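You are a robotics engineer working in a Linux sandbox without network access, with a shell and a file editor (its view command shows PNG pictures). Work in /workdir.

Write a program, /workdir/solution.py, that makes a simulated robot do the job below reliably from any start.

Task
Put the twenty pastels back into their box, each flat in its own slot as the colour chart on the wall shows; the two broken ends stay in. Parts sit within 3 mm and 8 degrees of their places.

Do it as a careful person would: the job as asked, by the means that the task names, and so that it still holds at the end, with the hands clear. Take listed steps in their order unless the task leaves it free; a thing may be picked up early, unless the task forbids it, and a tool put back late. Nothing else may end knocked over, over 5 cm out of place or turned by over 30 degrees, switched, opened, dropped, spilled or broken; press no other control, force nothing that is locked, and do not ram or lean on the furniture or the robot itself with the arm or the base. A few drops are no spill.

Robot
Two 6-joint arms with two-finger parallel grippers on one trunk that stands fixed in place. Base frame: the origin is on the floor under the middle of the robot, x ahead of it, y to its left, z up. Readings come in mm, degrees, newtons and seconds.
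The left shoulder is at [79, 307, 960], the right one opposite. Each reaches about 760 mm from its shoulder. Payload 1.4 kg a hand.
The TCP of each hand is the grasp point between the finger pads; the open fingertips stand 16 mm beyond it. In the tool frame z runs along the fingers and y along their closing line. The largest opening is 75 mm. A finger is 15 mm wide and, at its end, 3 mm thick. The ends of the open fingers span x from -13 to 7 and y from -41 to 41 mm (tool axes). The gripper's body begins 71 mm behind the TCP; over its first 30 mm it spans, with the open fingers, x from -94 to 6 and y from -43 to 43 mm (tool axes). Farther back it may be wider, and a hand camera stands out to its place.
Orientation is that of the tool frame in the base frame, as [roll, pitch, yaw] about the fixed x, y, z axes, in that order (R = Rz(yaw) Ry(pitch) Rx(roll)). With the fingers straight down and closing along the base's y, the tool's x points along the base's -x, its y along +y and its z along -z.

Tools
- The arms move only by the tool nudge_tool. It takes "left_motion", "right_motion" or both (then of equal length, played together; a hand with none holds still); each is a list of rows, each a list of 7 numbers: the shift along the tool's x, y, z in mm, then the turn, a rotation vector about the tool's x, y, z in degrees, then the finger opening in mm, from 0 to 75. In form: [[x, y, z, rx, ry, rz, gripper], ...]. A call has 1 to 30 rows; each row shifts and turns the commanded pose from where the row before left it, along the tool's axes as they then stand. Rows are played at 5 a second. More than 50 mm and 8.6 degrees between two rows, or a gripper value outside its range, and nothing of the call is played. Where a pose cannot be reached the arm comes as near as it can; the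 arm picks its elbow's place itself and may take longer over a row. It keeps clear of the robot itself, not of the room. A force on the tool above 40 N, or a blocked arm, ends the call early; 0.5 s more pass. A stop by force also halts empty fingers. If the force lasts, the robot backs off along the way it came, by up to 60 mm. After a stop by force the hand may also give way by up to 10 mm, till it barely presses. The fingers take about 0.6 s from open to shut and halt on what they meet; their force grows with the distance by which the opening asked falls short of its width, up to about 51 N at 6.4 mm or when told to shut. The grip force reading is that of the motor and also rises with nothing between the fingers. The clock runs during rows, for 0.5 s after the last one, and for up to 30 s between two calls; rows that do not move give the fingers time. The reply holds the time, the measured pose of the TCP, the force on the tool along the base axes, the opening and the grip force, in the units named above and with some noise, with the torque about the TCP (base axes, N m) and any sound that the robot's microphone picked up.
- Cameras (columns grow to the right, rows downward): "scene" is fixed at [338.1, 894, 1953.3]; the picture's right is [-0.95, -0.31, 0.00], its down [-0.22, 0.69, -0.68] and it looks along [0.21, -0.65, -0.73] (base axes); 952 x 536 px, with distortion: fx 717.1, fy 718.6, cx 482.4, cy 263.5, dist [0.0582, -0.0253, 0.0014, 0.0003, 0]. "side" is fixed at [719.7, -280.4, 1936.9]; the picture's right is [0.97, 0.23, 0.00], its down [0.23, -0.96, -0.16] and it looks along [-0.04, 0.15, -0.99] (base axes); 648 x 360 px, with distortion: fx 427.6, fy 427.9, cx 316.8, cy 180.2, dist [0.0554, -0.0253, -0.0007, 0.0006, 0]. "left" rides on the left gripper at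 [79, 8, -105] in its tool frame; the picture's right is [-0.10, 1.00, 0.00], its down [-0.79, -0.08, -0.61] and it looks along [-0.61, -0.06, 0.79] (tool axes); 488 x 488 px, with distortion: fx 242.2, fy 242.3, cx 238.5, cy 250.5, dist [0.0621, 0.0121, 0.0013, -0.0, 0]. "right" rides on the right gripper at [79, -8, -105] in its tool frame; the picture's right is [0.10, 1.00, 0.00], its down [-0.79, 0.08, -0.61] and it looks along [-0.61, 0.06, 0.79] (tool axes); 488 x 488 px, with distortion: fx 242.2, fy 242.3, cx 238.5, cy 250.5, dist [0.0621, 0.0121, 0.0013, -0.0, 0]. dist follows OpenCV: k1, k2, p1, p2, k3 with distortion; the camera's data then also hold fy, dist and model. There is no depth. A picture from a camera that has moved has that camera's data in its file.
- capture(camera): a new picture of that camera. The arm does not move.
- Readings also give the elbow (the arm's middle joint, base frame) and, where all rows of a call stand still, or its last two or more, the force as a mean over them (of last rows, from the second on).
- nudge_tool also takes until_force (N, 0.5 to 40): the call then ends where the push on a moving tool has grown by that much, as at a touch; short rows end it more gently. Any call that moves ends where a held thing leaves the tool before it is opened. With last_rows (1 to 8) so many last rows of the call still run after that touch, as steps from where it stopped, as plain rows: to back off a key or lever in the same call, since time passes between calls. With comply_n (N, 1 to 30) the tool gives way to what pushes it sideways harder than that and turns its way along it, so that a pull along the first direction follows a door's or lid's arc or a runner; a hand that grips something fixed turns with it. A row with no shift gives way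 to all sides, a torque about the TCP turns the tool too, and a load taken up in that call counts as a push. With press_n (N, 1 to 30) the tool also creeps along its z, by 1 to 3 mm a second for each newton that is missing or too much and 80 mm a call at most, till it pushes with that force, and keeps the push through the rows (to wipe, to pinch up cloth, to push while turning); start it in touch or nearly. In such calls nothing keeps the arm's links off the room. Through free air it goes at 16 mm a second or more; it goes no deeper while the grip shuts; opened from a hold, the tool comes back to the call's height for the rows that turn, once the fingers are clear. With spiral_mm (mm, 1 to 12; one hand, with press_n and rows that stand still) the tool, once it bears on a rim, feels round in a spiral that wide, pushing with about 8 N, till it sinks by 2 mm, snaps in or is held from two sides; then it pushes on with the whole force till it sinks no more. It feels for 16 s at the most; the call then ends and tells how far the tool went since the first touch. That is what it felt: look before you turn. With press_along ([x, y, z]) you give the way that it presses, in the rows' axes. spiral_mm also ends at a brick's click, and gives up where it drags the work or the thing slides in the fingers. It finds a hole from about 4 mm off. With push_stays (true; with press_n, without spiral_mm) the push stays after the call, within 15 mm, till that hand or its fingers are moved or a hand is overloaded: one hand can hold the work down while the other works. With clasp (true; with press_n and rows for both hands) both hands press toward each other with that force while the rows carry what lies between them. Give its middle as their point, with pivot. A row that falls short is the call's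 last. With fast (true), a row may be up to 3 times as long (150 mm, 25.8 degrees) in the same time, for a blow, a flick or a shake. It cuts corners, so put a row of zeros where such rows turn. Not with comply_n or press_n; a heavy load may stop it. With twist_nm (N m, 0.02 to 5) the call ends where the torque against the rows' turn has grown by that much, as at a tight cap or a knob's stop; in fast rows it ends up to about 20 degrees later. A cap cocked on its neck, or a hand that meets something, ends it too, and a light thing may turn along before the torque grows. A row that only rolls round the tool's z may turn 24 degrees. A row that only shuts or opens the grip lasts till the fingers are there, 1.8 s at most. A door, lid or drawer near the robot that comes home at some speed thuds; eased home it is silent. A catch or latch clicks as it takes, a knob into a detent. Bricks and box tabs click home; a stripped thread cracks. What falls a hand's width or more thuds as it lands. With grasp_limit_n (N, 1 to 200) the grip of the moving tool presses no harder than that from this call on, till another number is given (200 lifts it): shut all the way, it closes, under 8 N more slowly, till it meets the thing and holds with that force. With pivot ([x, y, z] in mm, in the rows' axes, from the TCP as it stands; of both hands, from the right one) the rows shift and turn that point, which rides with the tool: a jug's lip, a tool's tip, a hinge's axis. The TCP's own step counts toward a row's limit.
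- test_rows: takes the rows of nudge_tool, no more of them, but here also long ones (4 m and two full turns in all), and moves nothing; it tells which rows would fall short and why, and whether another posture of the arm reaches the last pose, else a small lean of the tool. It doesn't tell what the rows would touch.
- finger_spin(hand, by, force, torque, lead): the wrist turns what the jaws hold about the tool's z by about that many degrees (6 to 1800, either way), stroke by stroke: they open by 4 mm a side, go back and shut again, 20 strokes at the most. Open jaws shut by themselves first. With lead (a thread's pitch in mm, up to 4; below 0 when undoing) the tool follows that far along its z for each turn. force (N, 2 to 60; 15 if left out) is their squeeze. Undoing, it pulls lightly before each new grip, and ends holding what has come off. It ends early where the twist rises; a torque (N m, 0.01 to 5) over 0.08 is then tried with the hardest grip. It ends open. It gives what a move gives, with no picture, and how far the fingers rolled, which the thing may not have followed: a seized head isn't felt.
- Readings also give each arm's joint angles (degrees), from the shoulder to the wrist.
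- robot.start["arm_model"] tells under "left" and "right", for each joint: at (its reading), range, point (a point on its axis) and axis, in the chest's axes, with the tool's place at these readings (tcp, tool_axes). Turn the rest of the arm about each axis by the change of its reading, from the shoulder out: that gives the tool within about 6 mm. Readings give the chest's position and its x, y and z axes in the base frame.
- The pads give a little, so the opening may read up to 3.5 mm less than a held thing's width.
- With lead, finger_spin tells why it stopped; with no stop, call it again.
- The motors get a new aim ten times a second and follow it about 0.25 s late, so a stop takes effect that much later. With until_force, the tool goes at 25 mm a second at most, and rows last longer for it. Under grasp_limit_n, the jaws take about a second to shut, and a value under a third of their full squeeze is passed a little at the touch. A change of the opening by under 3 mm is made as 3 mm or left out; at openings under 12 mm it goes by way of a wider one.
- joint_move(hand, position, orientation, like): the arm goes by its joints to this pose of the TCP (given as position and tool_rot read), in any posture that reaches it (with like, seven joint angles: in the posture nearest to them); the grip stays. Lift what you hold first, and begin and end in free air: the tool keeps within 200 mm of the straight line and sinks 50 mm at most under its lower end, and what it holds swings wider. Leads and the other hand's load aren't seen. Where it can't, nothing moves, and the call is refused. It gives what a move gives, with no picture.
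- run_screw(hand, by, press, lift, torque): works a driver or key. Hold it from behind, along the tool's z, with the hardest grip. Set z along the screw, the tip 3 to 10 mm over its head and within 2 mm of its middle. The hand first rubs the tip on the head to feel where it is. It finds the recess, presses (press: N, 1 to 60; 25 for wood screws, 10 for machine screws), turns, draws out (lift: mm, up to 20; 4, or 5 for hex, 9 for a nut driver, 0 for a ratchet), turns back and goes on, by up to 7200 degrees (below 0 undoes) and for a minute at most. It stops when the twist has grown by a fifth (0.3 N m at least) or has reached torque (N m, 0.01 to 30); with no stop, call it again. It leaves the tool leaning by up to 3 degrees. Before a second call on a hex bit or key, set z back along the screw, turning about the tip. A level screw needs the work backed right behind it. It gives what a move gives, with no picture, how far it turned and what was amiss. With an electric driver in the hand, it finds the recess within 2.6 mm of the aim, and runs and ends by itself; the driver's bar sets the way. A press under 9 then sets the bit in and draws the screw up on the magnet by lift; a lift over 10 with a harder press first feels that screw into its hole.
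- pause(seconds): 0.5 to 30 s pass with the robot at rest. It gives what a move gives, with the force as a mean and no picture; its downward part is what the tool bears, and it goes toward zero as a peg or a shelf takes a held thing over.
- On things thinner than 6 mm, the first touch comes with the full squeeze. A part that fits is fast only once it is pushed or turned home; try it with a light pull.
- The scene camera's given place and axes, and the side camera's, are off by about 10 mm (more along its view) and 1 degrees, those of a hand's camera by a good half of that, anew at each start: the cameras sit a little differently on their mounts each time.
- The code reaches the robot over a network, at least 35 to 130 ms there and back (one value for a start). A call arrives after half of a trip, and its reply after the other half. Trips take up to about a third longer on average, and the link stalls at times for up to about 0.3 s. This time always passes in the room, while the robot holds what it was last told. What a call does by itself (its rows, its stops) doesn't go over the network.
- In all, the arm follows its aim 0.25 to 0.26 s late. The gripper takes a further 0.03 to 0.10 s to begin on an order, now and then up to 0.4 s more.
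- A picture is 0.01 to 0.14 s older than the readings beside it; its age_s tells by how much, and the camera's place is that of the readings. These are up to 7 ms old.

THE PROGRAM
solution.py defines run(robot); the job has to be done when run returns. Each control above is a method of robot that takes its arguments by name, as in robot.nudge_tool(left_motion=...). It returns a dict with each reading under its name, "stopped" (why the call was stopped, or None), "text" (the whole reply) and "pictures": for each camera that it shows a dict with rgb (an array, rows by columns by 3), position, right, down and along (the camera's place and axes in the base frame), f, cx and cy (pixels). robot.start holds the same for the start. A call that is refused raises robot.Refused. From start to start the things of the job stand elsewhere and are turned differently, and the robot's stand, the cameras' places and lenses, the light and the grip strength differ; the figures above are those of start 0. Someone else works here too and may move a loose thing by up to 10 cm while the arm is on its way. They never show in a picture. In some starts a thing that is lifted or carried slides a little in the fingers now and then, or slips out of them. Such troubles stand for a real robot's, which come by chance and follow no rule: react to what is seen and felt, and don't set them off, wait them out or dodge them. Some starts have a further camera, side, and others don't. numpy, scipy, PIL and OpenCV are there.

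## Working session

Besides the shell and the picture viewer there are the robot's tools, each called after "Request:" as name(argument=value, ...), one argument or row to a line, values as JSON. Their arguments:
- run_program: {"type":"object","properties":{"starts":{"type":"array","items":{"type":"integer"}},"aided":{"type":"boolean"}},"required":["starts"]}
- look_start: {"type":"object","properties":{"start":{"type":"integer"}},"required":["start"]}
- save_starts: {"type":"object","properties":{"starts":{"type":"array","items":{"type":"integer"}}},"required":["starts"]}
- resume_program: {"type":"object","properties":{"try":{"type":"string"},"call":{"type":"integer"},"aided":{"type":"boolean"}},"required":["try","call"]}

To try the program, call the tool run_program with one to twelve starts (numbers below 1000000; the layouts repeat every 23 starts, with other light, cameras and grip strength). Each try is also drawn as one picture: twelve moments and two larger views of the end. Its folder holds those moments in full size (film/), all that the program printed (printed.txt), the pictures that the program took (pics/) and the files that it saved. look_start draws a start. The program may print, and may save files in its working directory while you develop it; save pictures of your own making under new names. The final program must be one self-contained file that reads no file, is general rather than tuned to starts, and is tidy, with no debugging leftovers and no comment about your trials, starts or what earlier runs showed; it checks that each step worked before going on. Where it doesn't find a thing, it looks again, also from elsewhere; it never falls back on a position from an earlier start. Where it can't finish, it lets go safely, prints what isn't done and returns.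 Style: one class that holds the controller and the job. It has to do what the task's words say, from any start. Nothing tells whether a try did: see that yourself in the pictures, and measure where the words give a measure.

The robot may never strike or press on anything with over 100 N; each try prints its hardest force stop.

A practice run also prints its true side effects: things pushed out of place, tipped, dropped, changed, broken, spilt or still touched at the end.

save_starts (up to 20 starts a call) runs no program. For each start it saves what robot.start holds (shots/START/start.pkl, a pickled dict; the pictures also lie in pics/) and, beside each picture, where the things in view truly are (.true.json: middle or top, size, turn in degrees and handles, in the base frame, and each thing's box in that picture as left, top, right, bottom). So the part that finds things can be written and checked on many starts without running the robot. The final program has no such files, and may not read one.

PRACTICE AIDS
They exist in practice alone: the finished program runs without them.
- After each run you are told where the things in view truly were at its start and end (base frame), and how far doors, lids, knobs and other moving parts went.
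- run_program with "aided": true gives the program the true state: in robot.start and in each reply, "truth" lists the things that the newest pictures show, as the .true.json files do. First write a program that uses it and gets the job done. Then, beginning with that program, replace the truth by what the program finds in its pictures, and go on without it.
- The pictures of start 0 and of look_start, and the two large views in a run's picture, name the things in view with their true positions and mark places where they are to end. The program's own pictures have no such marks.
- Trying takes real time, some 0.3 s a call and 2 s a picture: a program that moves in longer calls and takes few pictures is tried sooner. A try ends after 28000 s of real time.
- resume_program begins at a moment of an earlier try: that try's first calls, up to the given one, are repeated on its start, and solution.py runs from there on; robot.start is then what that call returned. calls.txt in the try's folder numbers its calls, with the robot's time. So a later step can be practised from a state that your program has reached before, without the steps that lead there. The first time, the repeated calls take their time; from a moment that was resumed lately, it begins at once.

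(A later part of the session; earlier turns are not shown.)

```bash
cd /workdir && cat p0_head.py consts.py p1_arm.py
```

```text
"""Put twenty pastels back into their box, each into the slot that the colour chart gives it."""
from itertools import product
from types import SimpleNamespace as Record

import cv2
import numpy as np
from scipy.ndimage import distance_transform_edt, gaussian_filter1d, map_coordinates, maximum_filter1d
from scipy.optimize import linear_sum_assignment
from scipy.spatial.transform import Rotation

HANDS = ('left', 'right')
JOINTS = [0, 1, 3, 4, 5, 6]     # the readings that belong to real joints
TABLE = 760.0                   # the calibration makes this the height of the table top
DOWN = np.diag([-1.0, 1.0, -1.0])


def turn(vector):
    return cv2.Rodrigues(np.asarray(vector, float))[0]


def turn_of(matrix):
    return Rotation.from_matrix(matrix).as_rotvec()


def frame(rotation=np.eye(3), position=(0, 0, 0)):
    result = np.eye(4)
    result[:3, :3], result[:3, 3] = rotation, position
    return result


def twist(values):
    """Frame from a shift in mm and a rotation vector in degrees."""
    return frame(turn(np.radians(values[3:])), values[:3])


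def flat(x, y, yaw, z=TABLE):
    return twist([x, y, z, 0, 0, yaw])


def raised(pose, rise):
    return frame(position=(0, 0, rise)) @ pose


def height_of(pose):
    return pose[2, 3] - TABLE


def yaw_of(pose):
    return np.degrees(np.arctan2(pose[1, 0], pose[0, 0]))


def apply(pose, points):
    return np.asarray(points, float) @ pose[:3, :3].T + pose[:3, 3]


def apart(a, b):
    return np.hypot(*(a[:2, 3] - b[:2, 3]))


def inverse(pose):
    return frame(pose[:3, :3].T, -pose[:3, :3].T @ pose[:3, 3])


def tool_pose(position, yaw, lean=0.0, roll=0.0):
    """Fingers down; at yaw 0 the camera is on the robot's side and a lean points the fingers away from it."""
    return frame(Rotation.from_euler('ZYX', [yaw, -lean, roll], degrees=True).as_matrix() @ DOWN, position)


def fit(residuals, x, scale, rounds, steps=1e-3):
    """Gauss-Newton; residuals(x) gives the data's misfit, weighted against outliers, and the priors' misfit."""
    x = np.array(x, float)
    for width in np.broadcast_to(scale, rounds):
        data, prior = residuals(x)
        now = np.r_[data, prior]
        slope = np.array([(np.concatenate(residuals(x + step)) - now) / steps for step in steps * np.eye(len(x))])
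        weight = np.r_[1 / (1 + (data / width) ** 2), np.ones(len(prior))]
        x -= np.linalg.solve((slope * weight) @ slope.T, (slope * weight) @ now)
    return x


class Mishap(Exception):
    """A step didn't work out."""


class PastelJob:
    def __init__(self, robot):
        self.robot = robot
        self.arms = [self.make_arm(hand) for hand in HANDS]
        self.pastels = [Record(index=k, name=name, colour=np.array(colour), length=length, worn=name == 'black',
                               size=min(slot_length - 1.4, length + 5), slot=np.array([x, y]), slot_length=slot_length,
                               pose=None, last=None, home=False, tries=0)
                        for k, (name, colour, length, x, y, slot_length) in enumerate(CHART)]
        self.home = self.box = self.work = self.grid = self.room = None
        self.busy, self.box_lost = self.arms[0], False

GAMMA = 2.2

# The hand. Its frame here is that of the TCP moved to the ends of the fingers.
TIP = 16.0
TIP_SPAN = 78.0                 # between the middles of the open fingertips
TIP_CORNER = (6.3, 0, -2.7)     # the place between the fingertips' corners that the hand's camera sees
FINGER = np.array([[(7, 0, 0), (-6, 0, 0), (7, 3, 0), (-6, 3, 0), (9, 0, -30), (8, 7, -30), (-27, 0, -30), (-27, 7, -30)],
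                   [(9, 0, -30), (8, 7, -30), (-27, 0, -30), (-27, 7, -30), (11, 0, -85), (6, 27, -66), (6, 27, -85),
                    (-55, 0, -66)]], float)

# The arm's errors: its foot's pose, joint offsets, sag, backlash and the camera's pose on the hand.
ERROR_SPREAD = np.r_[8, 8, 6, 1, 1, 1.5, 2, 2, 3, 3, 3, 0.5, 0.5, 0.4, [0.06] * 6, [0.4] * 3, [0.6] * 3]
ERROR_MEAN = np.r_[0, 0, 0, 0, -0.5, 0, [0] * 5, 0.5, 0, 0.5, 0.2, 0.06, 0, 0.05, 0.07, 0.07, [0] * 6]
VIEW_SPREAD = np.array([1.2, 1.2, 0.3, 0.25, 0.25, 0.6])

STRAIGHT_ELBOW = 28.0           # the elbow is kept bent beyond this reading
LAG = np.array([0.38, 1.2, 0.95, 0.95, 0.68, 0.62])     # degrees by which friction stops each joint short of its aim
STIFFNESS = np.array([1400, 1400, 1400, 175, 175, 175])     # N mm a degree
CARRY = 60.0                    # height of the fingertips on the way across the table
WOOD = np.array([0.39, 0.56])

# Poses for looking over the table, for the right arm: bearing, distance, height, yaw from the bearing, lean, roll.
SURVEY = [(-16, 400, 124, 100, -10, 0), (-16, 490, 124, 100, 0, 0), (32, 490, 124, 100, -10, 0),
          (32, 400, 124, 100, -10, 0), (24, 450, 124, 50, 0, 0), (22, 568, 106, 0, 30, 0),
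          (32, 450, 124, -100, -10, 0), (28, 460, 44, -70, 0, 12), (0, 400, 124, -100, -10, 0),
          (8, 400, 124, -50, -10, 0), (-8, 400, 124, -50, -10, 0), (14, 440, 44, 10, 0, 0)]
REST = (-30, 300, 175, 0, 0, 0)

# The box: x runs to its far end, y to its left.
BOX = np.array([101.9, 63.8])   # half of its length and of its width
RIM, FOAM, FLOOR, SLOT_WIDTH = 22.0, 15.7, 6.0, 10.8

SIDE = 10.0
HUE_SCALE = np.diag([1 / 0.11, 1 / 0.2])
# The chart, column by column from the back: name, tones against the wood, length, and the slot's x, y and length.
CHART = [
    ('yellow', (-0.39, 0.32, 0.32), 54, 88.2, 30.5, 55.3),
    ('light green', (-1.48, -0.20, 0.05), 52, 68.6, 29.9, 54.8),
    ('teal', (-2.70, -0.60, -0.33), 50, 49.3, 29.9, 53.5),
    ('dark green', (-1.65, -0.61, -0.53), 53, 30.5, 28.9, 56.3),
    ('sky blue', (-2.29, -1.03, -0.25), 52, 10.8, 29.0, 55.0),
    ('royal blue', (-1.46, -1.43, -0.38), 51, -8.9, 28.6, 54.6),
    ('navy blue', (-0.84, -1.04, -0.52), 51, -28.8, 28.6, 55.2),
    ('umber', (-0.37, -0.54, -0.41), 51, -48.3, 29.1, 54.5),
    ('dark grey', (-0.52, -0.69, -0.59), 51, -67.6, 28.3, 54.9),
    ('black', (-0.51, -0.69, -0.74), 41, -87.0, 27.7, 54.8),
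    ('white', (-0.49, -0.60, 0.70), 34, 87.5, -21.8, 35.4),
    ('ochre', (-0.28, -0.14, 0.40), 34, 68.2, -23.6, 37.8),
    ('peach', (-0.29, -0.41, 0.60), 53, 48.9, -32.2, 54.5),
    ('light orange', (-0.06, 0.65, 0.13), 52, 29.4, -33.2, 53.7),
    ('dark orange', (0.24, 0.13, 0.09), 52, 9.4, -33.1, 53.8),
    ('red', (0.74, -0.53, -0.02), 52, -10.4, -33.0, 54.5),
    ('magenta', (0.49, -1.32, 0.19), 51, -29.9, -33.6, 52.5),
    ('violet', (-0.21, -1.45, -0.01), 51, -49.0, -33.9, 52.2),
    ('sienna', (0.12, -0.29, -0.11), 49, -69.1, -33.8, 51.8),
    ('dark brown', (-0.08, -0.50, -0.34), 49, -88.9, -33.6, 52.1),
]

BITE = 4.3                      # how far a held pastel stands out below the fingertips
GRIP = 20.0
LEANS = (0, 8, -8, 15, -15, 22, 28)
ROLL, DROP = 15.0, 4.5          # a pastel enters its slot rolled by this angle, and with one end this much lower
BACK = (2.5, 3.2)               # its lowest corner starts this far from the slot's side and end,
DIP = 2.0                       # and this deep
# While it is pressed down, row by row: the share of the side force, and the hand's yaw.
WIGGLE = [(1, 0), (1, 0.7), (1, 1.5), (1, 1.5), (0.7, 0), (0.7, -1.5), (0.7, -1.5), (0, 0), (0, 1), (0.8, 1), (0.8, 0),
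          (0, -0.7), (-0.3, -0.7), (0, 0), (0, 0)]
    # ------------------------------------------------------------------ kinematics

    def make_arm(self, hand):
        start = self.robot.start
        model = start['arm_model'][hand]
        axes, origin = np.array(start['chest axes']).T, np.array(start['chest position'])
        axis = np.array(model['axis'])[JOINTS] @ axes.T
        arm = Record(hand=hand, side=1 if hand == 'left' else -1, at=np.array(model['at'])[JOINTS],
                     limits=np.array(model['range'], float)[JOINTS],
                     point=np.array(model['point'])[JOINTS] @ axes.T + origin,
                     axis=axis / np.linalg.norm(axis, axis=1)[:, None],
                     tool=frame(Rotation.from_matrix(axes @ np.array(model['tool_axes']).T).as_matrix(),
                                axes @ np.array(model['tcp']) + origin),
                     errors=ERROR_MEAN, opening=75.0)
        picture = start['pictures'][hand]
        arm.mount = inverse(self.read_pose(arm, start)) @ self.picture_pose(picture)
        arm.eye = frame(position=(0, 0, -TIP)) @ arm.mount
        arm.focal = np.array([picture['f'], picture.get('fy', picture['f'])])
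        arm.centre = np.array([picture['cx'], picture['cy']])
        arm.size = picture['rgb'].shape[:2]
        arm.dist = np.array(picture.get('dist', np.zeros(5)), float)
        arm.q = arm.aim = self.read_joints(arm, start)
        arm.slack, arm.lag, arm.wood, arm.held = np.zeros(6), LAG, WOOD, None
        tool, points, axes = self.chain(arm, np.array([0, 0, 90, 90, 90, 0]))
        wrist = np.r_[points[5, :2], points[4, 2]]
        arm.wrist = apply(inverse(tool), wrist)
        arm.links = np.diff([*points[:4], wrist], axis=0)[:, [0, 2]]
        arm.signs = np.sign([axes[0, 2], 1, 1, 1, axes[4, 0], axes[5, 2]])
        return arm

    @staticmethod
    def read_pose(arm, reply):
        return frame(Rotation.from_euler('xyz', reply[arm.hand + '_tool_rot'], degrees=True).as_matrix(),
                     reply[arm.hand + '_position'])

    @staticmethod
    def picture_pose(picture):
        axes = np.array([picture[name] for name in ('right', 'down', 'along')]).T
        return frame(Rotation.from_matrix(axes).as_matrix(), picture['position'])

    def read_joints(self, arm, reply):
        return self.refine_joints(arm, np.array(reply[arm.hand + '_joint angles'])[JOINTS], self.read_pose(arm, reply))

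    def refine_joints(self, arm, coarse, pose):
        """Joint angles made to agree with a pose reading, which has finer steps."""
        end, points, axes = self.chain(arm, coarse)
        slope = self.jacobian(end, points, axes)
        return coarse + np.linalg.solve(slope.T @ slope + 0.05 * np.eye(6), slope.T @ self.gap(end, pose))

    @staticmethod
    def chain(arm, q):
        """The tool's pose as the motors read it, with a point on each joint's axis and that axis."""
        rotation, shift, points, axes = np.eye(3), np.zeros(3), [], []
        for point, axis, angle in zip(arm.point, arm.axis, np.radians(q - arm.at)):
            points.append(rotation @ point + shift)
            axes.append(rotation @ axis)
            rotation = rotation @ turn(axis * angle)
            shift = points[-1] - rotation @ point
        return frame(rotation, shift) @ arm.tool, np.array(points), np.array(axes)

    @staticmethod
    def jacobian(end, points, axes):
        return np.radians(np.vstack([np.cross(axes, end[:3, 3] - points).T, 200 * axes.T]))

    @staticmethod
    def gap(pose, goal):
        return np.r_[goal[:3, 3] - pose[:3, 3], 200 * turn_of(goal[:3, :3] @ pose[:3, :3].T)]

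    def tip_pose(self, arm, q, slack=np.zeros(6), errors=None):
        """Where the point between the fingertips truly is: the readings corrected for offsets, sag and backlash."""
        base, offsets, sag, backlash, _ = np.split(arm.errors if errors is None else errors, [6, 11, 14, 20])
        shoulder, elbow, wrist = np.sin(np.radians(np.cumsum(q[1:4])))
        load = np.array([0.55 * shoulder + 0.35 * elbow + 0.1 * wrist, 0.75 * elbow + 0.25 * wrist, wrist])
        true = q + np.r_[0, offsets] + np.r_[0, sag * load, 0, 0] + backlash * slack
        foot = frame(position=arm.point[0])
        return foot @ twist(base) @ inverse(foot) @ self.chain(arm, true)[0] @ frame(position=(0, 0, TIP))

    def camera_pose(self, arm, q, slack=np.zeros(6), errors=None):
        errors = arm.errors if errors is None else errors
        return self.tip_pose(arm, q, slack, errors) @ twist(errors[20:]) @ arm.eye

    @staticmethod
    def ideal_joints(arm, tool):
        """Joint angles for a pose of the TCP, elbow up, or those that stretch the arm toward it."""
        x, y, z = apply(tool, arm.wrist) - arm.point[0]
        bearing = np.arctan2(y, x)
        pitch, roll, spin = Rotation.from_matrix(turn((0, 0, -bearing)) @ tool[:3, :3] @ DOWN).as_euler('YXZ')
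        shoulder, upper, fore, hand = arm.links
        reach = np.array([np.hypot(x, y), z]) - shoulder - hand[1] * np.array([np.sin(pitch), np.cos(pitch)])
        a, b, c = np.linalg.norm([upper, fore, reach], axis=1)
        bend = np.arccos(np.clip((c * c - a * a - b * b) / (2 * a * b), -1, 1))
        first = np.arctan2(*reach) - np.arctan2(b * np.sin(bend), a + b * np.cos(bend))
        second = bend - np.arctan2(*fore)
        return np.degrees([bearing, first, second, pitch - first - second, roll, spin]) * arm.signs + (0, 0, 90, 90, 90, 0)

    def nearest_joints(self, arm, tip, slack=np.zeros(6)):
        tool = tip @ frame(position=(0, 0, -TIP))
        for _ in range(3):
            q = self.ideal_joints(arm, tool)
            tool = self.chain(arm, q)[0] @ inverse(self.tip_pose(arm, q, slack)) @ tip
        return self.ideal_joints(arm, tool)

    def ease(self, arm, tip):
        """How many degrees the joints have to spare at this pose of the fingertips; below zero it is out of reach."""
        q = self.nearest_joints(arm, tip)
        return min(*(q - arm.limits[:, 0] - 3), *(arm.limits[:, 1] - 3 - q), (q[2] - STRAIGHT_ELBOW) / 2)
```

```bash
cd /workdir && cat p5_move.py
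```

```text
    # ------------------------------------------------------------------ moving

    def note(self, arm, reply):
        """Take over what a move's reply says about this arm."""
        arm.q = self.read_joints(arm, reply)
        arm.slack = np.where(np.abs(arm.q - arm.aim) > 0.15, np.tanh((arm.q - arm.aim) / 0.3), arm.slack)
        arm.width, arm.tip = reply[arm.hand + '_gripper_width'], self.tip_pose(arm, arm.q, arm.slack)

    def jump(self, arm, q):
        """Go by the joints; afterwards the robot's aim is known for certain."""
        arm.aim, pose = q, self.chain(arm, q)[0]
        self.note(arm, self.robot.joint_move(hand=arm.hand, position=pose[:3, 3].tolist(), like=np.insert(q, 2, 0).tolist(),
                                             orientation=Rotation.from_matrix(pose[:3, :3]).as_euler('xyz', True).tolist()))

    def play(self, arm, aims, opening=None, **options):
        """Send joint aims as rows. If the robot breaks off, the hand is raised and Mishap tells of it."""
        arm.opening = arm.opening if opening is None else float(opening)
        rows = []
        for aim in np.clip(aims, arm.limits[:, 0] + 0.7, arm.limits[:, 1] - 0.7):
            step = inverse(self.chain(arm, arm.aim)[0]) @ self.chain(arm, aim)[0]
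            shift, spin = step[:3, 3], turn_of(step[:3, :3])
            count = int(max(np.linalg.norm(shift) / 48, np.degrees(np.linalg.norm(spin)) / 8.4)) + 1
            rows += [[*(shift @ turn(spin * k / count) / count).tolist(), *np.degrees(spin / count).tolist(), arm.opening]
                     for k in range(count)]
            arm.aim = aim
        for first in range(0, len(rows), 30):
            reply = self.robot.nudge_tool(**{arm.hand + '_motion': rows[first:first + 30]}, **options)
            self.note(arm, reply)
            trouble = reply['stopped'] or next((name for name in reply if 'out of reach' in name), None)
            if trouble:
                arm.lost = arm.tip[:3, 3]
                self.jump(arm, self.nearest_joints(arm, raised(arm.tip, max(CARRY - height_of(arm.tip), 0))))
                raise Mishap(f'the {arm.hand} arm was stopped: {trouble}')

    def way(self, arm, start, goal, pace=5.0):
        """Aims from one set of joint angles to another, with the fingertips' height changing evenly."""
        count = int((np.abs(goal - start) / (0.8, 1, 1, 1.2, 1.2, 1.6)).max() / pace) + 1
        low, high = (self.tip_pose(arm, q)[2, 3] for q in (start, goal))
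        aims = []
        for part in np.arange(1, count) / count:
            tip = self.tip_pose(arm, start + part * (goal - start))
            aims.append(self.nearest_joints(arm, raised(tip, low + part * (high - low) - tip[2, 3])))
        return aims + [goal]

    def route(self, arm, goal):
        """Aims that take the hand up to the carrying height, across, and down to these joint angles."""
        stops = [arm.aim]
        for q in (arm.aim, goal):
            tip = self.tip_pose(arm, q)
            if height_of(tip) < CARRY - 5:
                stops.append(self.nearest_joints(arm, raised(tip, CARRY - height_of(tip))))
        stops.append(goal)
        return [aim for a, b in zip(stops, stops[1:]) for aim in self.way(arm, a, b)]

    def travel(self, arm, tip, opening=None):
        q = self.nearest_joints(arm, tip)
        aims = self.route(arm, q)
        self.play(arm, aims[:-1] + [q + arm.lag * np.sign(q - ([arm.aim] + aims)[-2])] * 3, opening)

    def settle(self, arm, tip, free=True):
        """Go the last bit to a pose: each joint takes a run-up and is aimed beyond its goal by what friction keeps back."""
        way = np.sign(self.nearest_joints(arm, tip) - arm.q)
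        q = self.nearest_joints(arm, tip, -0.8 * way)
        start = q - way * np.maximum(np.abs(q - arm.q), 1.0)
        back = [start - way * arm.lag * (np.abs(q - arm.q) < 1.0)] * 2
        self.play(arm, back + list(np.linspace(start, q, 6) + way * arm.lag) + [q + way * arm.lag])
        if free:
            arm.lag = np.clip(arm.lag + 0.3 * np.clip((q - arm.q) * way, -0.7, 0.7), 0.5 * LAG, 1.7 * LAG)

    def push(self, arm, tips, opening=None, **options):
        """Lead the hand through these poses against whatever resists, with the joints' friction made up for."""
        aims, last = [], arm.q
        for tip in tips:
            q = self.nearest_joints(arm, tip, arm.slack)
            aims.append(q + arm.lag * np.clip((q - last) / 0.2, -1, 1))
        self.play(arm, aims, opening, **options)

    def rise(self, arm, height, opening=None):
        q = self.nearest_joints(arm, raised(arm.tip, height - height_of(arm.tip)))
        lag = arm.lag * np.clip((q - arm.q) / 0.5, -1, 1)
        self.play(arm, [aim + lag for aim in self.way(arm, arm.q, q, 1.5) + [q]], opening)

    def fingers(self, arm, opening, rows=3, **options):
        """Move the fingers, with the arm resting where it is."""
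        self.play(arm, [arm.q] * rows, opening, **options)

    @staticmethod
    def around(arm, bearing, distance, height, yaw, lean, roll):
        """A pose given from the arm's foot, mirrored for the left arm."""
        angle = np.radians(-arm.side * bearing)
        place = arm.point[0, :2] + distance * np.array([np.cos(angle), np.sin(angle)])
        return tool_pose((*place, TABLE + height), -arm.side * (bearing + yaw), lean, -arm.side * roll)

    def look(self, arm):
        picture = self.robot.capture(camera=arm.hand)['pictures'][arm.hand]
        q = self.refine_joints(arm, arm.q, self.picture_pose(picture) @ inverse(arm.mount))
        arm.q, arm.tip = q, self.tip_pose(arm, q, arm.slack)
        return Record(arm=arm, q=q, slack=arm.slack, rgb=np.asarray(picture['rgb']), tones=None, tip=arm.tip,
                      pose=self.camera_pose(arm, q, arm.slack), clear=self.clear_mask(arm, arm.width))

    def use(self, arm):
        """Get the other arm out of this one's way."""
        self.busy = arm
        for other in self.arms:
            if other is not arm and apart(other.tip, self.around(other, *REST)) > 40:
                self.travel(other, self.around(other, *REST))

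    def sweep(self, arm):
        self.use(arm)
        views = []
        for pose in SURVEY:
            self.travel(arm, self.around(arm, *pose), 75)
            views.append(self.look(arm))
        return views

    def survey(self):
        """Look over the table with both hands, and calibrate the arms and their cameras from the pictures."""
        views = []
        for arm in self.arms:
            self.jump(arm, self.nearest_joints(arm, self.around(arm, *REST)))
        for arm in self.arms:
            own = self.sweep(arm)
            self.find_fingers(arm, own)
            for view in own:
                view.pose, view.clear = self.camera_pose(arm, view.q, view.slack), self.clear_mask(arm, 75)
            arm.wood = np.median([self.wood_tone(view)[:2] for view in own], 0)
            views += own
        views = self.calibrate(views)
        for arm in self.arms:
            arm.tip = self.tip_pose(arm, arm.q, arm.slack)
        return views

    def watch(self, place, yaw=0):
        """A picture of this place of the table from the nearer arm, with the hand turned by that angle."""
        arm = min(self.arms, key=lambda arm: np.hypot(*(place[:2] - arm.point[0, :2])))
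        x, y = place[:2] - arm.point[0, :2]
        bearing, distance = -arm.side * np.degrees(np.arctan2(y, x)), np.hypot(x, y)
        poses = [self.around(arm, bearing, max(distance - short, 300), 105, yaw, lean, 0)
                 for short in range(0, 600, 25) for lean in ((0, 10, 20, 30) if yaw == 0 else (0,))]
        self.use(arm)
        self.travel(arm, next((pose for pose in poses if self.ease(arm, pose) > 1), poses[-1]), 75)
        return self.look(arm)
```

```bash
cd /workdir && cat p6_plan.py
```

```text
    # ------------------------------------------------------------------ planning

    def map_table(self, views):
        """Note for each place how far it is from the table's edge and from the things that are not of the job."""
        tones, seen, self.grid = self.table_map(views, TABLE)
        free = seen & (np.abs(tones[..., :2]) < (0.25, 0.38)).all(2)
        free |= self.box_distance(self.box, self.grid) < 12
        for pastel in self.pastels:
            if pastel.pose is not None:
                free |= self.pastel_distance(pastel, self.grid) < 10
        free = cv2.morphologyEx(np.uint8(free), cv2.MORPH_CLOSE, np.ones((4, 4)))
        self.room = 4 * (distance_transform_edt(free) - distance_transform_edt(1 - free))

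    def table_room(self, points):
        return map_coordinates(self.room, ((points[..., :2] - self.grid[0, 0, :2]) / 4).T, order=1).T

    @staticmethod
    def box_distance(box, points):
        return (np.abs(apply(inverse(box), points)[..., :2]) - BOX).max(-1)

    @staticmethod
    def pastel_distance(pastel, points):
        local = apply(inverse(pastel.pose), points)
        return np.hypot(np.maximum(np.abs(local[..., 0]) - pastel.length / 2 + 3, 0), local[..., 1]) - SIDE / 2

    def loose_room(self, points, pastel, boxes):
        """How far points are from the other pastels on the table and from the box at these poses."""
        return np.min([self.box_distance(box, points) for box in boxes]
                      + [self.pastel_distance(other, points) for other in self.pastels
                         if other is not pastel and other.pose is not None and not other.home], 0)

    @staticmethod
    def grasp_pose(pose, grasp):
        height = pose[2, 3] - SIDE / 2 + BITE + 6 * abs(np.sin(np.radians(grasp.lean)))
        return tool_pose((*pose[:2, 3], height), yaw_of(pose) + grasp.turn, grasp.lean, grasp.roll)

    def grasp_ease(self, pose, grasp):
        tip = self.grasp_pose(pose, grasp)
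        ease = self.ease(grasp.arm, raised(tip, 25))
        return ease if ease < 0 else min(ease, self.ease(grasp.arm, tip))

    def grasp_opening(self, pastel, grasp):
        """The opening that leaves the fingers most room around the pastel, and that room."""
        tip = self.grasp_pose(pastel.pose, grasp)
        width = pastel.length + 3 if grasp.turn % 180 else SIDE
        if height_of(pastel.pose) > SIDE:
            return width + 16, -5.0 * bool(grasp.turn % 180)
        options = []
        for play in (10, 8, 6, 4):
            points = apply(tip, [(x, side * (width / 2 + play + 4), 0) for x in (-12, 0, 10) for side in (-1, 1)])
            options.append((min(play, self.loose_room(points, pastel, [self.box]).min()), min(width + 2 * play, 75)))
        return max(options)[::-1]

    @staticmethod
    def make_entry(pastel, yaw, across):
        """A pose in which the pastel can enter its slot: tilted, with its lowest corner in a corner of the slot."""
        corner = np.array([across, np.sign(pastel.slot[1])])
        pitch, back = np.degrees(DROP / pastel.size), BACK
        if pastel.worn:
            pitch, back = 0, (BACK[0], (pastel.slot_length - pastel.size) / 2)
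        point = np.r_[pastel.slot + corner * (SLOT_WIDTH, pastel.slot_length) / 2, FOAM]
        rotation = Rotation.from_euler('YX', corner * (ROLL, -pitch), degrees=True).as_matrix()
        return Record(corner=corner, point=point, back=np.array(back),
                      pose=frame(rotation, point) @ flat(*(-corner * (SIDE, pastel.size) / 2), yaw, SIDE / 2))

    @staticmethod
    def entry_pose(box, entry, rise):
        return box @ frame(position=(*(-entry.corner * entry.back), rise)) @ entry.pose

    def find_entry(self, box, pastel, arm, lean):
        """How this arm can best bring the pastel into its slot, holding it with that lean; None if it can't."""
        centre = flat(0, 0, 0, TABLE + SIDE / 2)
        hold = inverse(self.grasp_pose(centre, Record(turn=0, lean=lean, roll=0))) @ centre
        drift = apply(inverse(self.work), box[:3, 3])[0]
        options = []
        for yaw, across in product((90, -90), (1, -1)):
            entry, ease = self.make_entry(pastel, yaw, across), 80 - across * pastel.slot[0]
            for rise in (20, -8):
                if ease > 0:
                    ease = min(ease, self.ease(arm, self.entry_pose(box, entry, rise) @ inverse(hold)))
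            if ease > 0:
                entry.merit = min(ease, 8) - 0.2 * across * drift
                options.append(entry)
        return max(options, key=lambda entry: entry.merit, default=None)

    def placers(self, box, pastel):
        """For each arm that reaches the pastel's slot, the grasp with the least lean that does."""
        leans = [next((lean for lean in LEANS if self.find_entry(box, pastel, arm, lean)), None) for arm in self.arms]
        return [Record(arm=arm, turn=0, lean=lean, roll=0) for arm, lean in zip(self.arms, leans) if lean is not None]

    def plan_work(self):
        """Choose where the box has to be drawn for the arms to reach all of its slots."""
        outline = np.array([(x * BOX[0], y * BOX[1], 0) for x in np.linspace(-1, 1, 9) for y in (-1, 1)])
        options = []
        for slant in (0, -0.09, 0.09, -0.18, 0.18):
            poses = []
            for distance in range(0, 400, 8):
                pose = self.home @ flat(-distance, slant * distance, 0, 0)
                room = self.table_room(apply(pose, outline if slant else outline[:2] * (1, 0.6, 1)))
                if distance > 30 and room.min() < 1:
                    break
                poses.append((distance, pose))
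            for distance, pose in poses[::-4][:3]:
                self.work = pose
                lean = max(min((abs(grasp.lean) for grasp in self.placers(pose, self.pastels[k])), default=90) for k in (0, 10))
                options.append((lean + 50 * abs(slant) + 0.02 * distance, pose))
        self.work = min(options, key=lambda option: option[0])[1]

    def lane(self):
        """Poses of the box on its way to where it is filled."""
        return [frame(self.work[:3, :3], place) for place in np.linspace(self.box[:3, 3], self.work[:3, 3], 12)]

    def plan_placing(self, pastel):
        """A grasp by which the pastel can go straight into its slot, or None."""
        options = []
        for lean in LEANS if height_of(pastel.pose) < SIDE else ():
            for arm, turn in product(self.arms, (0, 180)):
                grasp = Record(arm=arm, turn=turn, lean=lean, roll=0)
                ease = self.grasp_ease(pastel.pose, grasp)
                entry = ease > 0 and self.grasp_opening(pastel, grasp)[1] > 1 and self.find_entry(self.box, pastel, arm, lean)
                if entry:
                    options.append((min(ease, 6) + entry.merit - 0.4 * abs(lean) + (arm is self.busy), grasp))
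        return max(options, key=lambda option: option[0], default=(0, None))[1]

    def find_spot(self, pastel, grasp, placer):
        """A free pose on the table where the one grasp can lay the pastel and the other take it, or None."""
        places = self.grid[::4, ::4].reshape(-1, 3)
        far = np.max([np.hypot(*(places - arm.point[0])[:, :2].T) for arm in (grasp.arm, placer.arm)], 0)
        usable = (self.table_room(places) > 25) & (far < 620)
        places, far, boxes, spots = places[usable], far[usable], self.lane(), []
        for yaw in range(0, 180, 30):
            points = places[:, None] + apply(flat(0, 0, yaw, 0), [(x, 0, 0) for x in (-25, -12, 0, 12, 25)])
            room = np.minimum(self.loose_room(points, pastel, boxes), self.table_room(points) - 10).min(1)
            cost = np.abs(far - 400) + 0.2 * np.hypot(*(places - self.work[:3, 3])[:, :2].T) - 12 * np.minimum(room, 32)
            spots += [(cost[k], flat(*places[k, :2], yaw, TABLE + SIDE / 2)) for k in np.nonzero(room > 22)[0]]
        level = Record(arm=grasp.arm, turn=grasp.turn, lean=grasp.lean, roll=0)
        for _, spot in sorted(spots, key=lambda option: option[0])[:300]:
            poses = (spot, spot @ flat(0, 0, 180, 0))
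            if any(self.grasp_ease(pose, placer) > 3 for pose in poses):
                for pose in poses:
                    if self.grasp_ease(pose, level) > 2:
                        return pose
        return None

    def plan_ferrying(self, pastel):
        """A grasp, and a free spot where it can lay the pastel, if possible for an arm that reaches its slot."""
        grasps = []
        for arm, turn, lean, roll in product(self.arms, (0, 180, 90, 270), (0, 14, 26, 38, -14, -26), (0, 10, -10)):
            grasp = Record(arm=arm, turn=turn, lean=lean, roll=roll)
            ease = self.grasp_ease(pastel.pose, grasp)
            if ease > 0:
                room = self.grasp_opening(pastel, grasp)[1]
                grasps.append((abs(lean) + 1.5 * abs(roll) + 20 * bool(turn % 180) - 2 * min(ease, 6) - 8 * min(room, 5), grasp))
        placers = self.placers(self.lane()[-1], pastel)
        options = [(cost + 0.7 * abs(placer.lean) + 6 * (placer.arm is not grasp.arm), grasp, placer)
                   for cost, grasp in sorted(grasps, key=lambda option: option[0])[:5] for placer in placers]
        options += [(cost + 100, grasp, Record(arm=grasp.arm, turn=0, lean=0, roll=0)) for cost, grasp in grasps]
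        for _, grasp, placer in sorted(options, key=lambda option: option[0])[:14]:
            spot = self.find_spot(pastel, grasp, placer)
            if spot is not None:
                return grasp, spot
        raise Mishap(f'there is no way to fetch the {pastel.name} pastel')
```

```bash
cd /workdir && cat p7_act.py p8_job.py
```

```text
    # ------------------------------------------------------------------ handling the pastels

    def pick(self, pastel, grasp):
        arm, expected = grasp.arm, pastel.pose
        on_table = height_of(expected) < SIDE
        self.use(arm)
        self.travel(arm, raised(self.grasp_pose(expected, grasp), 30), self.grasp_opening(pastel, grasp)[0])
        seen = self.find_near(self.look(arm), pastel)
        pastel.last = expected[:3, 3]
        if on_table or seen is not None:
            pastel.pose = seen
        if pastel.pose is None or apart(pastel.pose, expected) > 12 or pastel.pose[:2, 0] @ expected[:2, 0] < 0.97:
            raise Mishap(f'the {pastel.name} pastel is not where it was')
        goal = self.grasp_pose(pastel.pose, grasp)
        for attempt in range(5):
            if attempt:
                self.rise(arm, height_of(goal) + 24)
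            self.settle(arm, goal, on_table)
            miss = arm.tip[:3, 3] - goal[:3, 3]
            self.say('settle', miss, arm.lag)
            if abs(miss[2]) < 1.2 + 0.3 * attempt and np.hypot(*miss[:2]) < 4 + attempt:
                break
        self.fingers(arm, 0, 7, grasp_limit_n=GRIP)
        origin, pastel.pose = pastel.pose, None
        level = inverse(self.grasp_pose(origin, Record(turn=grasp.turn, lean=grasp.lean, roll=0))) @ origin
        middle = apply(inverse(arm.tip), origin[:3, 3]) * (1, 0, 1)
        arm.held = Record(pastel=pastel, grasp=grasp, origin=origin, pose=frame(level[:3, :3], middle))
        self.say('grip', arm.width, 'hold', middle)
        self.rise(arm, height_of(goal) + 36)
        self.check_hold(arm)

    def check_hold(self, arm):
        pastel = arm.held.pastel
        if abs(arm.width + 1 - (pastel.size if arm.held.grasp.turn % 180 else SIDE)) > 3:
            arm.lost = arm.tip[:3, 3]
            raise Mishap(f'the {pastel.name} pastel is not properly in the fingers')

    def lay(self, arm, pose):
        pastel, tip = arm.held.pastel, pose @ inverse(arm.held.pose)
        self.travel(arm, raised(tip, 25))
        self.settle(arm, raised(tip, -1), False)
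        laid = arm.tip @ arm.held.pose
        self.say('lay', height_of(laid) - 5)
        self.fingers(arm, min(arm.width + 16, 75))
        arm.held, pastel.pose = None, flat(*laid[:2, 3], yaw_of(laid), TABLE + SIDE / 2)
        self.rise(arm, 40)

    def ferry(self, pastel):
        """Move a pastel to a spot that is out of the box's way, and from where it can be put in."""
        grasp, spot = self.plan_ferrying(pastel)
        self.say('FERRY', pastel.name, grasp.arm.hand, grasp.turn, grasp.lean, grasp.roll, pastel.pose[:3, 3], spot[:2, 3])
        self.pick(pastel, grasp)
        grasp.arm.held.origin = spot
        self.lay(grasp.arm, spot)

    def dip(self, arm, entry, hold):
        """Hang the pastel's lowest corner into the slot; gives its gaps to the side and to the end, and its depth."""
        self.settle(arm, self.entry_pose(self.box, entry, -DIP) @ inverse(hold), False)
        off = apply(inverse(self.box) @ arm.tip @ hold @ inverse(entry.pose), entry.point) - entry.point
        return -off[:2] * entry.corner, -off[2]

    def seat(self, arm, entry, gaps, nudge):
        """Close these gaps with the wrist alone, then press the pastel down with a wiggle; nudge is the side force."""
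        end, points, axes = self.chain(arm, arm.q)
        slope = self.jacobian(end @ frame(position=(0, 0, TIP)), points, axes)
        toward = self.box[:2, :2] * entry.corner
        slide, twirl = (np.r_[0, 0, 0, np.linalg.solve(slope[np.ix_([0, 1, 5], [3, 4, 5])], motion)]
                        for motion in ((*(toward @ gaps), 0), (0, 0, np.radians(200))))
        sink = np.r_[np.linalg.solve(slope[:3, :3], (0, 0, -1)), 0, 0, 0]
        sideways = np.degrees(toward @ nudge @ slope[:2]) / STIFFNESS * (0, 0, 0, 1, 1, 0)
        sideways += arm.lag * np.clip((slide + sideways) / 0.3, -1, 1) * (0, 0, 0, 1, 1, 0)
        downward = np.degrees(-3 * slope[2]) / STIFFNESS + 6 * sink
        free = arm.lag * np.sign(sink) * (0, 1, 1, 0, 0, 0)
        self.play(arm, [arm.q + sideways + part * slide for part in (0, 0.25, 0.5, 0.75, 1, 1)])
        self.rep(arm, entry, 'slide')
        self.play(arm, [arm.q + free + min(k / 7, 1) * downward + side * sideways + wiggle * twirl
                        + np.sign(wiggle * twirl) * arm.lag * (0, 0, 0, 0, 0, 1)
                        for k, (side, wiggle) in enumerate(WIGGLE)])
        self.rep(arm, entry, 'press')

    def pat(self, arm, pastel, tip):
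        """Press on the middle of the slot with the shut fingertips; gives the height at which they come to rest."""
        self.rise(arm, FOAM + 18)
        arm.opening = 0.0
        self.settle(arm, frame(tip[:3, :3], apply(self.box, (*pastel.slot, FLOOR + SIDE - 5))), False)
        height = apply(arm.tip, np.vstack([FINGER[0, :4] * (1, side, 1) for side in (-1, 1)]))[:, 2].min() - TABLE
        self.rise(arm, 45)
        return height

    def insert(self, arm):
        """Put the held pastel into its slot."""
        pastel, grasp = arm.held.pastel, arm.held.grasp
        hold = arm.held.pose @ flat(0, 0, grasp.turn, 0)
        entry = self.find_entry(self.box, pastel, arm, grasp.lean)
        self.say('INSERT', pastel.name, arm.hand, grasp.lean, entry.corner, entry.merit)
        self.travel(arm, self.entry_pose(self.box, entry, 20) @ inverse(hold))
        moved, presses = True, 0
        for attempt in range(9):
            if attempt:
                self.rise(arm, FOAM + 24)
            self.check_hold(arm)
            if moved:
                self.track_box(self.look(arm))
            gaps, depth = self.dip(arm, entry, hold)
            self.rep(arm, entry, 'dip')
            room = (SLOT_WIDTH - gaps[0]) * np.tan(np.radians(ROLL))
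            moved = depth > room + 0.5 or gaps.min() < 0
            if moved or depth < 0.9 or (np.abs(gaps - entry.back) > (1.8, 1.2 if pastel.worn else 2.4)).any():
                continue
            if pastel.worn:
                self.seat(arm, entry, gaps - (-0.5, entry.back[1]), (0.5, 0))
            else:
                self.seat(arm, entry, gaps + 0.5, (0.5, 0.5))
            middle = apply(inverse(self.box) @ arm.tip, hold[:3, 3])
            moved, presses = True, presses + 1
            if middle[2] < FOAM + 1.2:
                break
            if presses == 3:
                raise Mishap(f'the {pastel.name} pastel does not go into its slot')
        else:
            raise Mishap(f'the {pastel.name} pastel cannot be brought to its slot')
        self.box = self.box @ flat(*(middle[:2] - pastel.slot), 0, 0)
        tip = arm.tip
        self.fingers(arm, 15)
        arm.held, pastel.last = None, apply(self.box, (*pastel.slot, 0))
        height = self.pat(arm, pastel, tip)
        self.say('PAT', pastel.name, height, 'middle', middle[2], 'attempt', attempt, 'presses', presses)
        pastel.home = abs(height - FLOOR - SIDE) < 2.5
        if not pastel.home:
            if height > FLOOR + SIDE:
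                pastel.pose = self.box @ flat(*pastel.slot, 90, height - SIDE / 2)
            raise Mishap(f'the {pastel.name} pastel does not lie flat in its slot')

    def search(self, pastel):
        """Look for a pastel around where it last was, on the box, and then all over the table."""
        views = []
        places = [self.box[:3, 3]] if pastel.last is None else [pastel.last, self.box[:3, 3]]
        for yaw, place in product((0, 70, -70), places):
            views.append(self.watch(place, yaw))
            for ground in (0, FOAM):
                self.identify(views, ground)
                if pastel.pose is not None:
                    return
        for arm in self.arms:
            self.identify(self.sweep(arm))
            if pastel.pose is not None:
                return
        raise Mishap(f'the {pastel.name} pastel is nowhere to be seen')

    # ------------------------------------------------------------------ handling the box

    def track_box(self, view):
        """Bring the box's pose up to date from a close picture."""
        box = self.fit_box([view], self.box, 6)
        if box is None:
            self.box_lost = True
            raise Mishap('the box is not where it was')
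        self.say('box', apply(inverse(self.box), box[:3, 3])[:2], yaw_of(box) - yaw_of(self.box), self.dbg.agree.mean(), 'drift', apply(inverse(self.work), box[:3, 3])[:2], yaw_of(box) - yaw_of(self.work))
        self.box = box

    def find_box(self):
        views = []
        for yaw in (0, 60, -60):
            views.append(self.watch(self.box[:3, 3], yaw))
            box = self.fit_box(views, self.box)
            box = self.fit_box(views, self.spot_box(views)) if box is None else box
            if box is not None:
                self.box, self.box_lost = box, False
                return
        raise Mishap('the box is nowhere to be seen')

    def stroke(self, start, goal, along, height, least_lean):
        """The arm, and its poses from first to last, for leading the box by both fingertips at this place of it."""
        def tip(box, lean):
            return box @ tool_pose((along, 0, height + 6 * np.sin(np.radians(lean))), 0, lean)

        options = []
        for arm in self.arms:
            leans = [next((lean for lean in range(least_lean, 47, 2) if self.ease(arm, tip(box, lean)) > 0), None)
                     for box in (start, goal)]
            if None not in leans:
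                options.append((sum(leans) - 0.01 * arm.side * start[1, 3], arm, leans))
        if not options:
            raise Mishap('the box is out of reach')
        _, arm, leans = min(options, key=lambda option: option[0])
        change = inverse(start) @ goal
        return arm, [tip(start @ frame(turn(part * turn_of(change[:3, :3])), part * change[:3, 3]), np.interp(part, (0, 1), leans))
                     for part in np.linspace(0, 1, int(apart(start, goal) / 11) + 2)]

    def pull_box(self):
        """Draw the box near, with a fingertip in each slot of its front row."""
        arm, tips = self.stroke(self.box, self.work @ flat(-8, 0, 0, 0), self.pastels[9].slot[0] + 5, FOAM - 5, 30)
        self.use(arm)
        self.travel(arm, raised(tips[0], 30), 64)
        self.settle(arm, raised(tips[0], -5), False)
        self.push(arm, [raised(tip, -7) for tip in tips + tips[-1:]])
        self.say('pulled', arm.hand, arm.tip[:3, 3] - tips[-1][:3, 3])
        self.fingers(arm, 64, 1)
        self.rise(arm, CARRY)
        self.box = self.work
        self.find_box()

    def push_box(self):
        """Slide the box back to where it stood, with both fingertips on its front wall."""
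        arm, tips = self.stroke(self.box @ flat(-12, 0, 0, 0), self.home, -BOX[0] - 5, 8, 14)
        self.use(arm)
        self.travel(arm, raised(tips[0], 30), 70)
        self.settle(arm, tips[0])
        self.push(arm, tips + tips[-1:])
        self.say('pushed', arm.hand, arm.tip[:3, 3] - tips[-1][:3, 3])
        self.push(arm, [tips[-1] @ frame(position=(0, 0, -back)) for back in (10, 25)])
        self.rise(arm, CARRY)
        self.box = self.home
        self.find_box()

    # ------------------------------------------------------------------ the job

    def attempt(self, step, *arguments):
        """Do a step; after a mishap, get the hands empty and the box's pose right again."""
        try:
            step(*arguments)
        except (Mishap, self.robot.Refused) as mishap:
            self.say('MISHAP', str(mishap))
            for arm in self.arms:
                self.empty(arm)
            if self.box_lost:
                self.find_box()

    def empty(self, arm):
        """Lay down what the hand still holds, or note where it was lost."""
        for _ in range(3):
            if arm.held is None:
                return
            if arm.width < 4:
                arm.held.pastel.last = arm.lost
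                break
            try:
                self.lay(arm, arm.held.origin)
            except (Mishap, self.robot.Refused):
                continue
        arm.held = None
        self.fingers(arm, 40)

    def take_stock(self):
        views = self.survey()
        self.identify(views)
        rough = self.spot_box(views)
        self.box = self.fit_box(views, rough)
        if self.box is None:
            self.box = rough
            self.find_box()
        self.home = self.box
        self.map_table(views)
        self.plan_work()
        self.say('missing', [p.name for p in self.pastels if p.pose is None], self.home[:2, 3], self.work[:2, 3])

    def in_lane(self, pastel):
        return pastel.pose is None or min(self.box_distance(box, apply(pastel.pose, self.corners(pastel.size))).min()
                                          for box in self.lane()) < 14

    def clear(self, pastel):
        pastel.tries += 1
        if pastel.pose is None:
            self.search(pastel)
        if self.in_lane(pastel):
            self.ferry(pastel)

    def fetch_box(self):
        """Clear the way, and draw the box to where the hands reach all of its slots."""
        for _ in range(4):
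            while blocking := [pastel for pastel in self.pastels if pastel.tries < 4 and self.in_lane(pastel)]:
                self.attempt(self.clear, min(blocking, key=lambda pastel: (pastel.tries, self.crowding(pastel))))
            self.identify([self.watch((self.box[:3, 3] + self.work[:3, 3]) / 2)])
            self.find_box()
            if not any(pastel.tries < 4 and self.in_lane(pastel) for pastel in self.pastels):
                self.mark()
                self.attempt(self.pull_box)
            self.say('box off', apply(inverse(self.work), self.box[:3, 3]), yaw_of(self.box) - yaw_of(self.work))
            if apart(self.box, self.work) < 25:
                return

    def crowding(self, pastel):
        """How awkward it is to take this pastel next: for its neighbours, or for a change of hands."""
        if pastel.pose is None:
            return 0
        room = self.loose_room(apply(pastel.pose, [(0, -15, 0), (0, 15, 0)]), pastel, [self.box]).min()
        return max(8 - room, 0) - 0.004 * self.busy.side * pastel.pose[1, 3]

    def advance(self, loose):
        """Put the handiest of these pastels into its slot, or at least bring it nearer to that."""
        drift = apply(inverse(self.work), self.box[:3, 3])[1]
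        loose.sort(key=lambda pastel: 5 * pastel.tries + self.crowding(pastel) + 0.15 * drift * np.sign(pastel.slot[1])
                   - 99 * (pastel.pose is None or height_of(pastel.pose) > SIDE))
        pastel = loose[0]
        pastel.tries += 1
        if pastel.pose is None:
            self.search(pastel)
        grasp = self.plan_placing(pastel)
        if grasp is None:
            self.ferry(pastel)
        else:
            self.pick(pastel, grasp)
            self.insert(grasp.arm)

    def fill_box(self):
        for pastel in self.pastels:
            pastel.tries = 0
        while loose := [pastel for pastel in self.pastels if not pastel.home and pastel.tries < 7]:
            self.mark()
            self.attempt(self.advance, loose)

    def return_box(self):
        for _ in range(4):
            self.find_box()
            self.say('box from home', apply(inverse(self.home), self.box[:3, 3]), yaw_of(self.box) - yaw_of(self.home))
            if apart(self.box, self.home) < 25:
                return
            self.mark()
            self.attempt(self.push_box)

    def withdraw(self):
        for arm in self.arms:
            self.empty(arm)
            self.travel(arm, self.around(arm, *REST), 75)

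    def run(self):
        for step in (self.take_stock, self.fetch_box, self.fill_box, self.return_box, self.withdraw):
            if self.home is not None or step in (self.take_stock, self.withdraw):
                try:
                    step()
                except (Mishap, self.robot.Refused) as mishap:
                    print('Broke off a step:', mishap)
        left = [pastel.name for pastel in self.pastels if not pastel.home]
        print('Not in their slots: ' + ', '.join(left) if left else 'All twenty pastels are in their slots.')
        if self.home is not None and apart(self.box, self.home) > 40:
            print('The box is not back in its place.')
```

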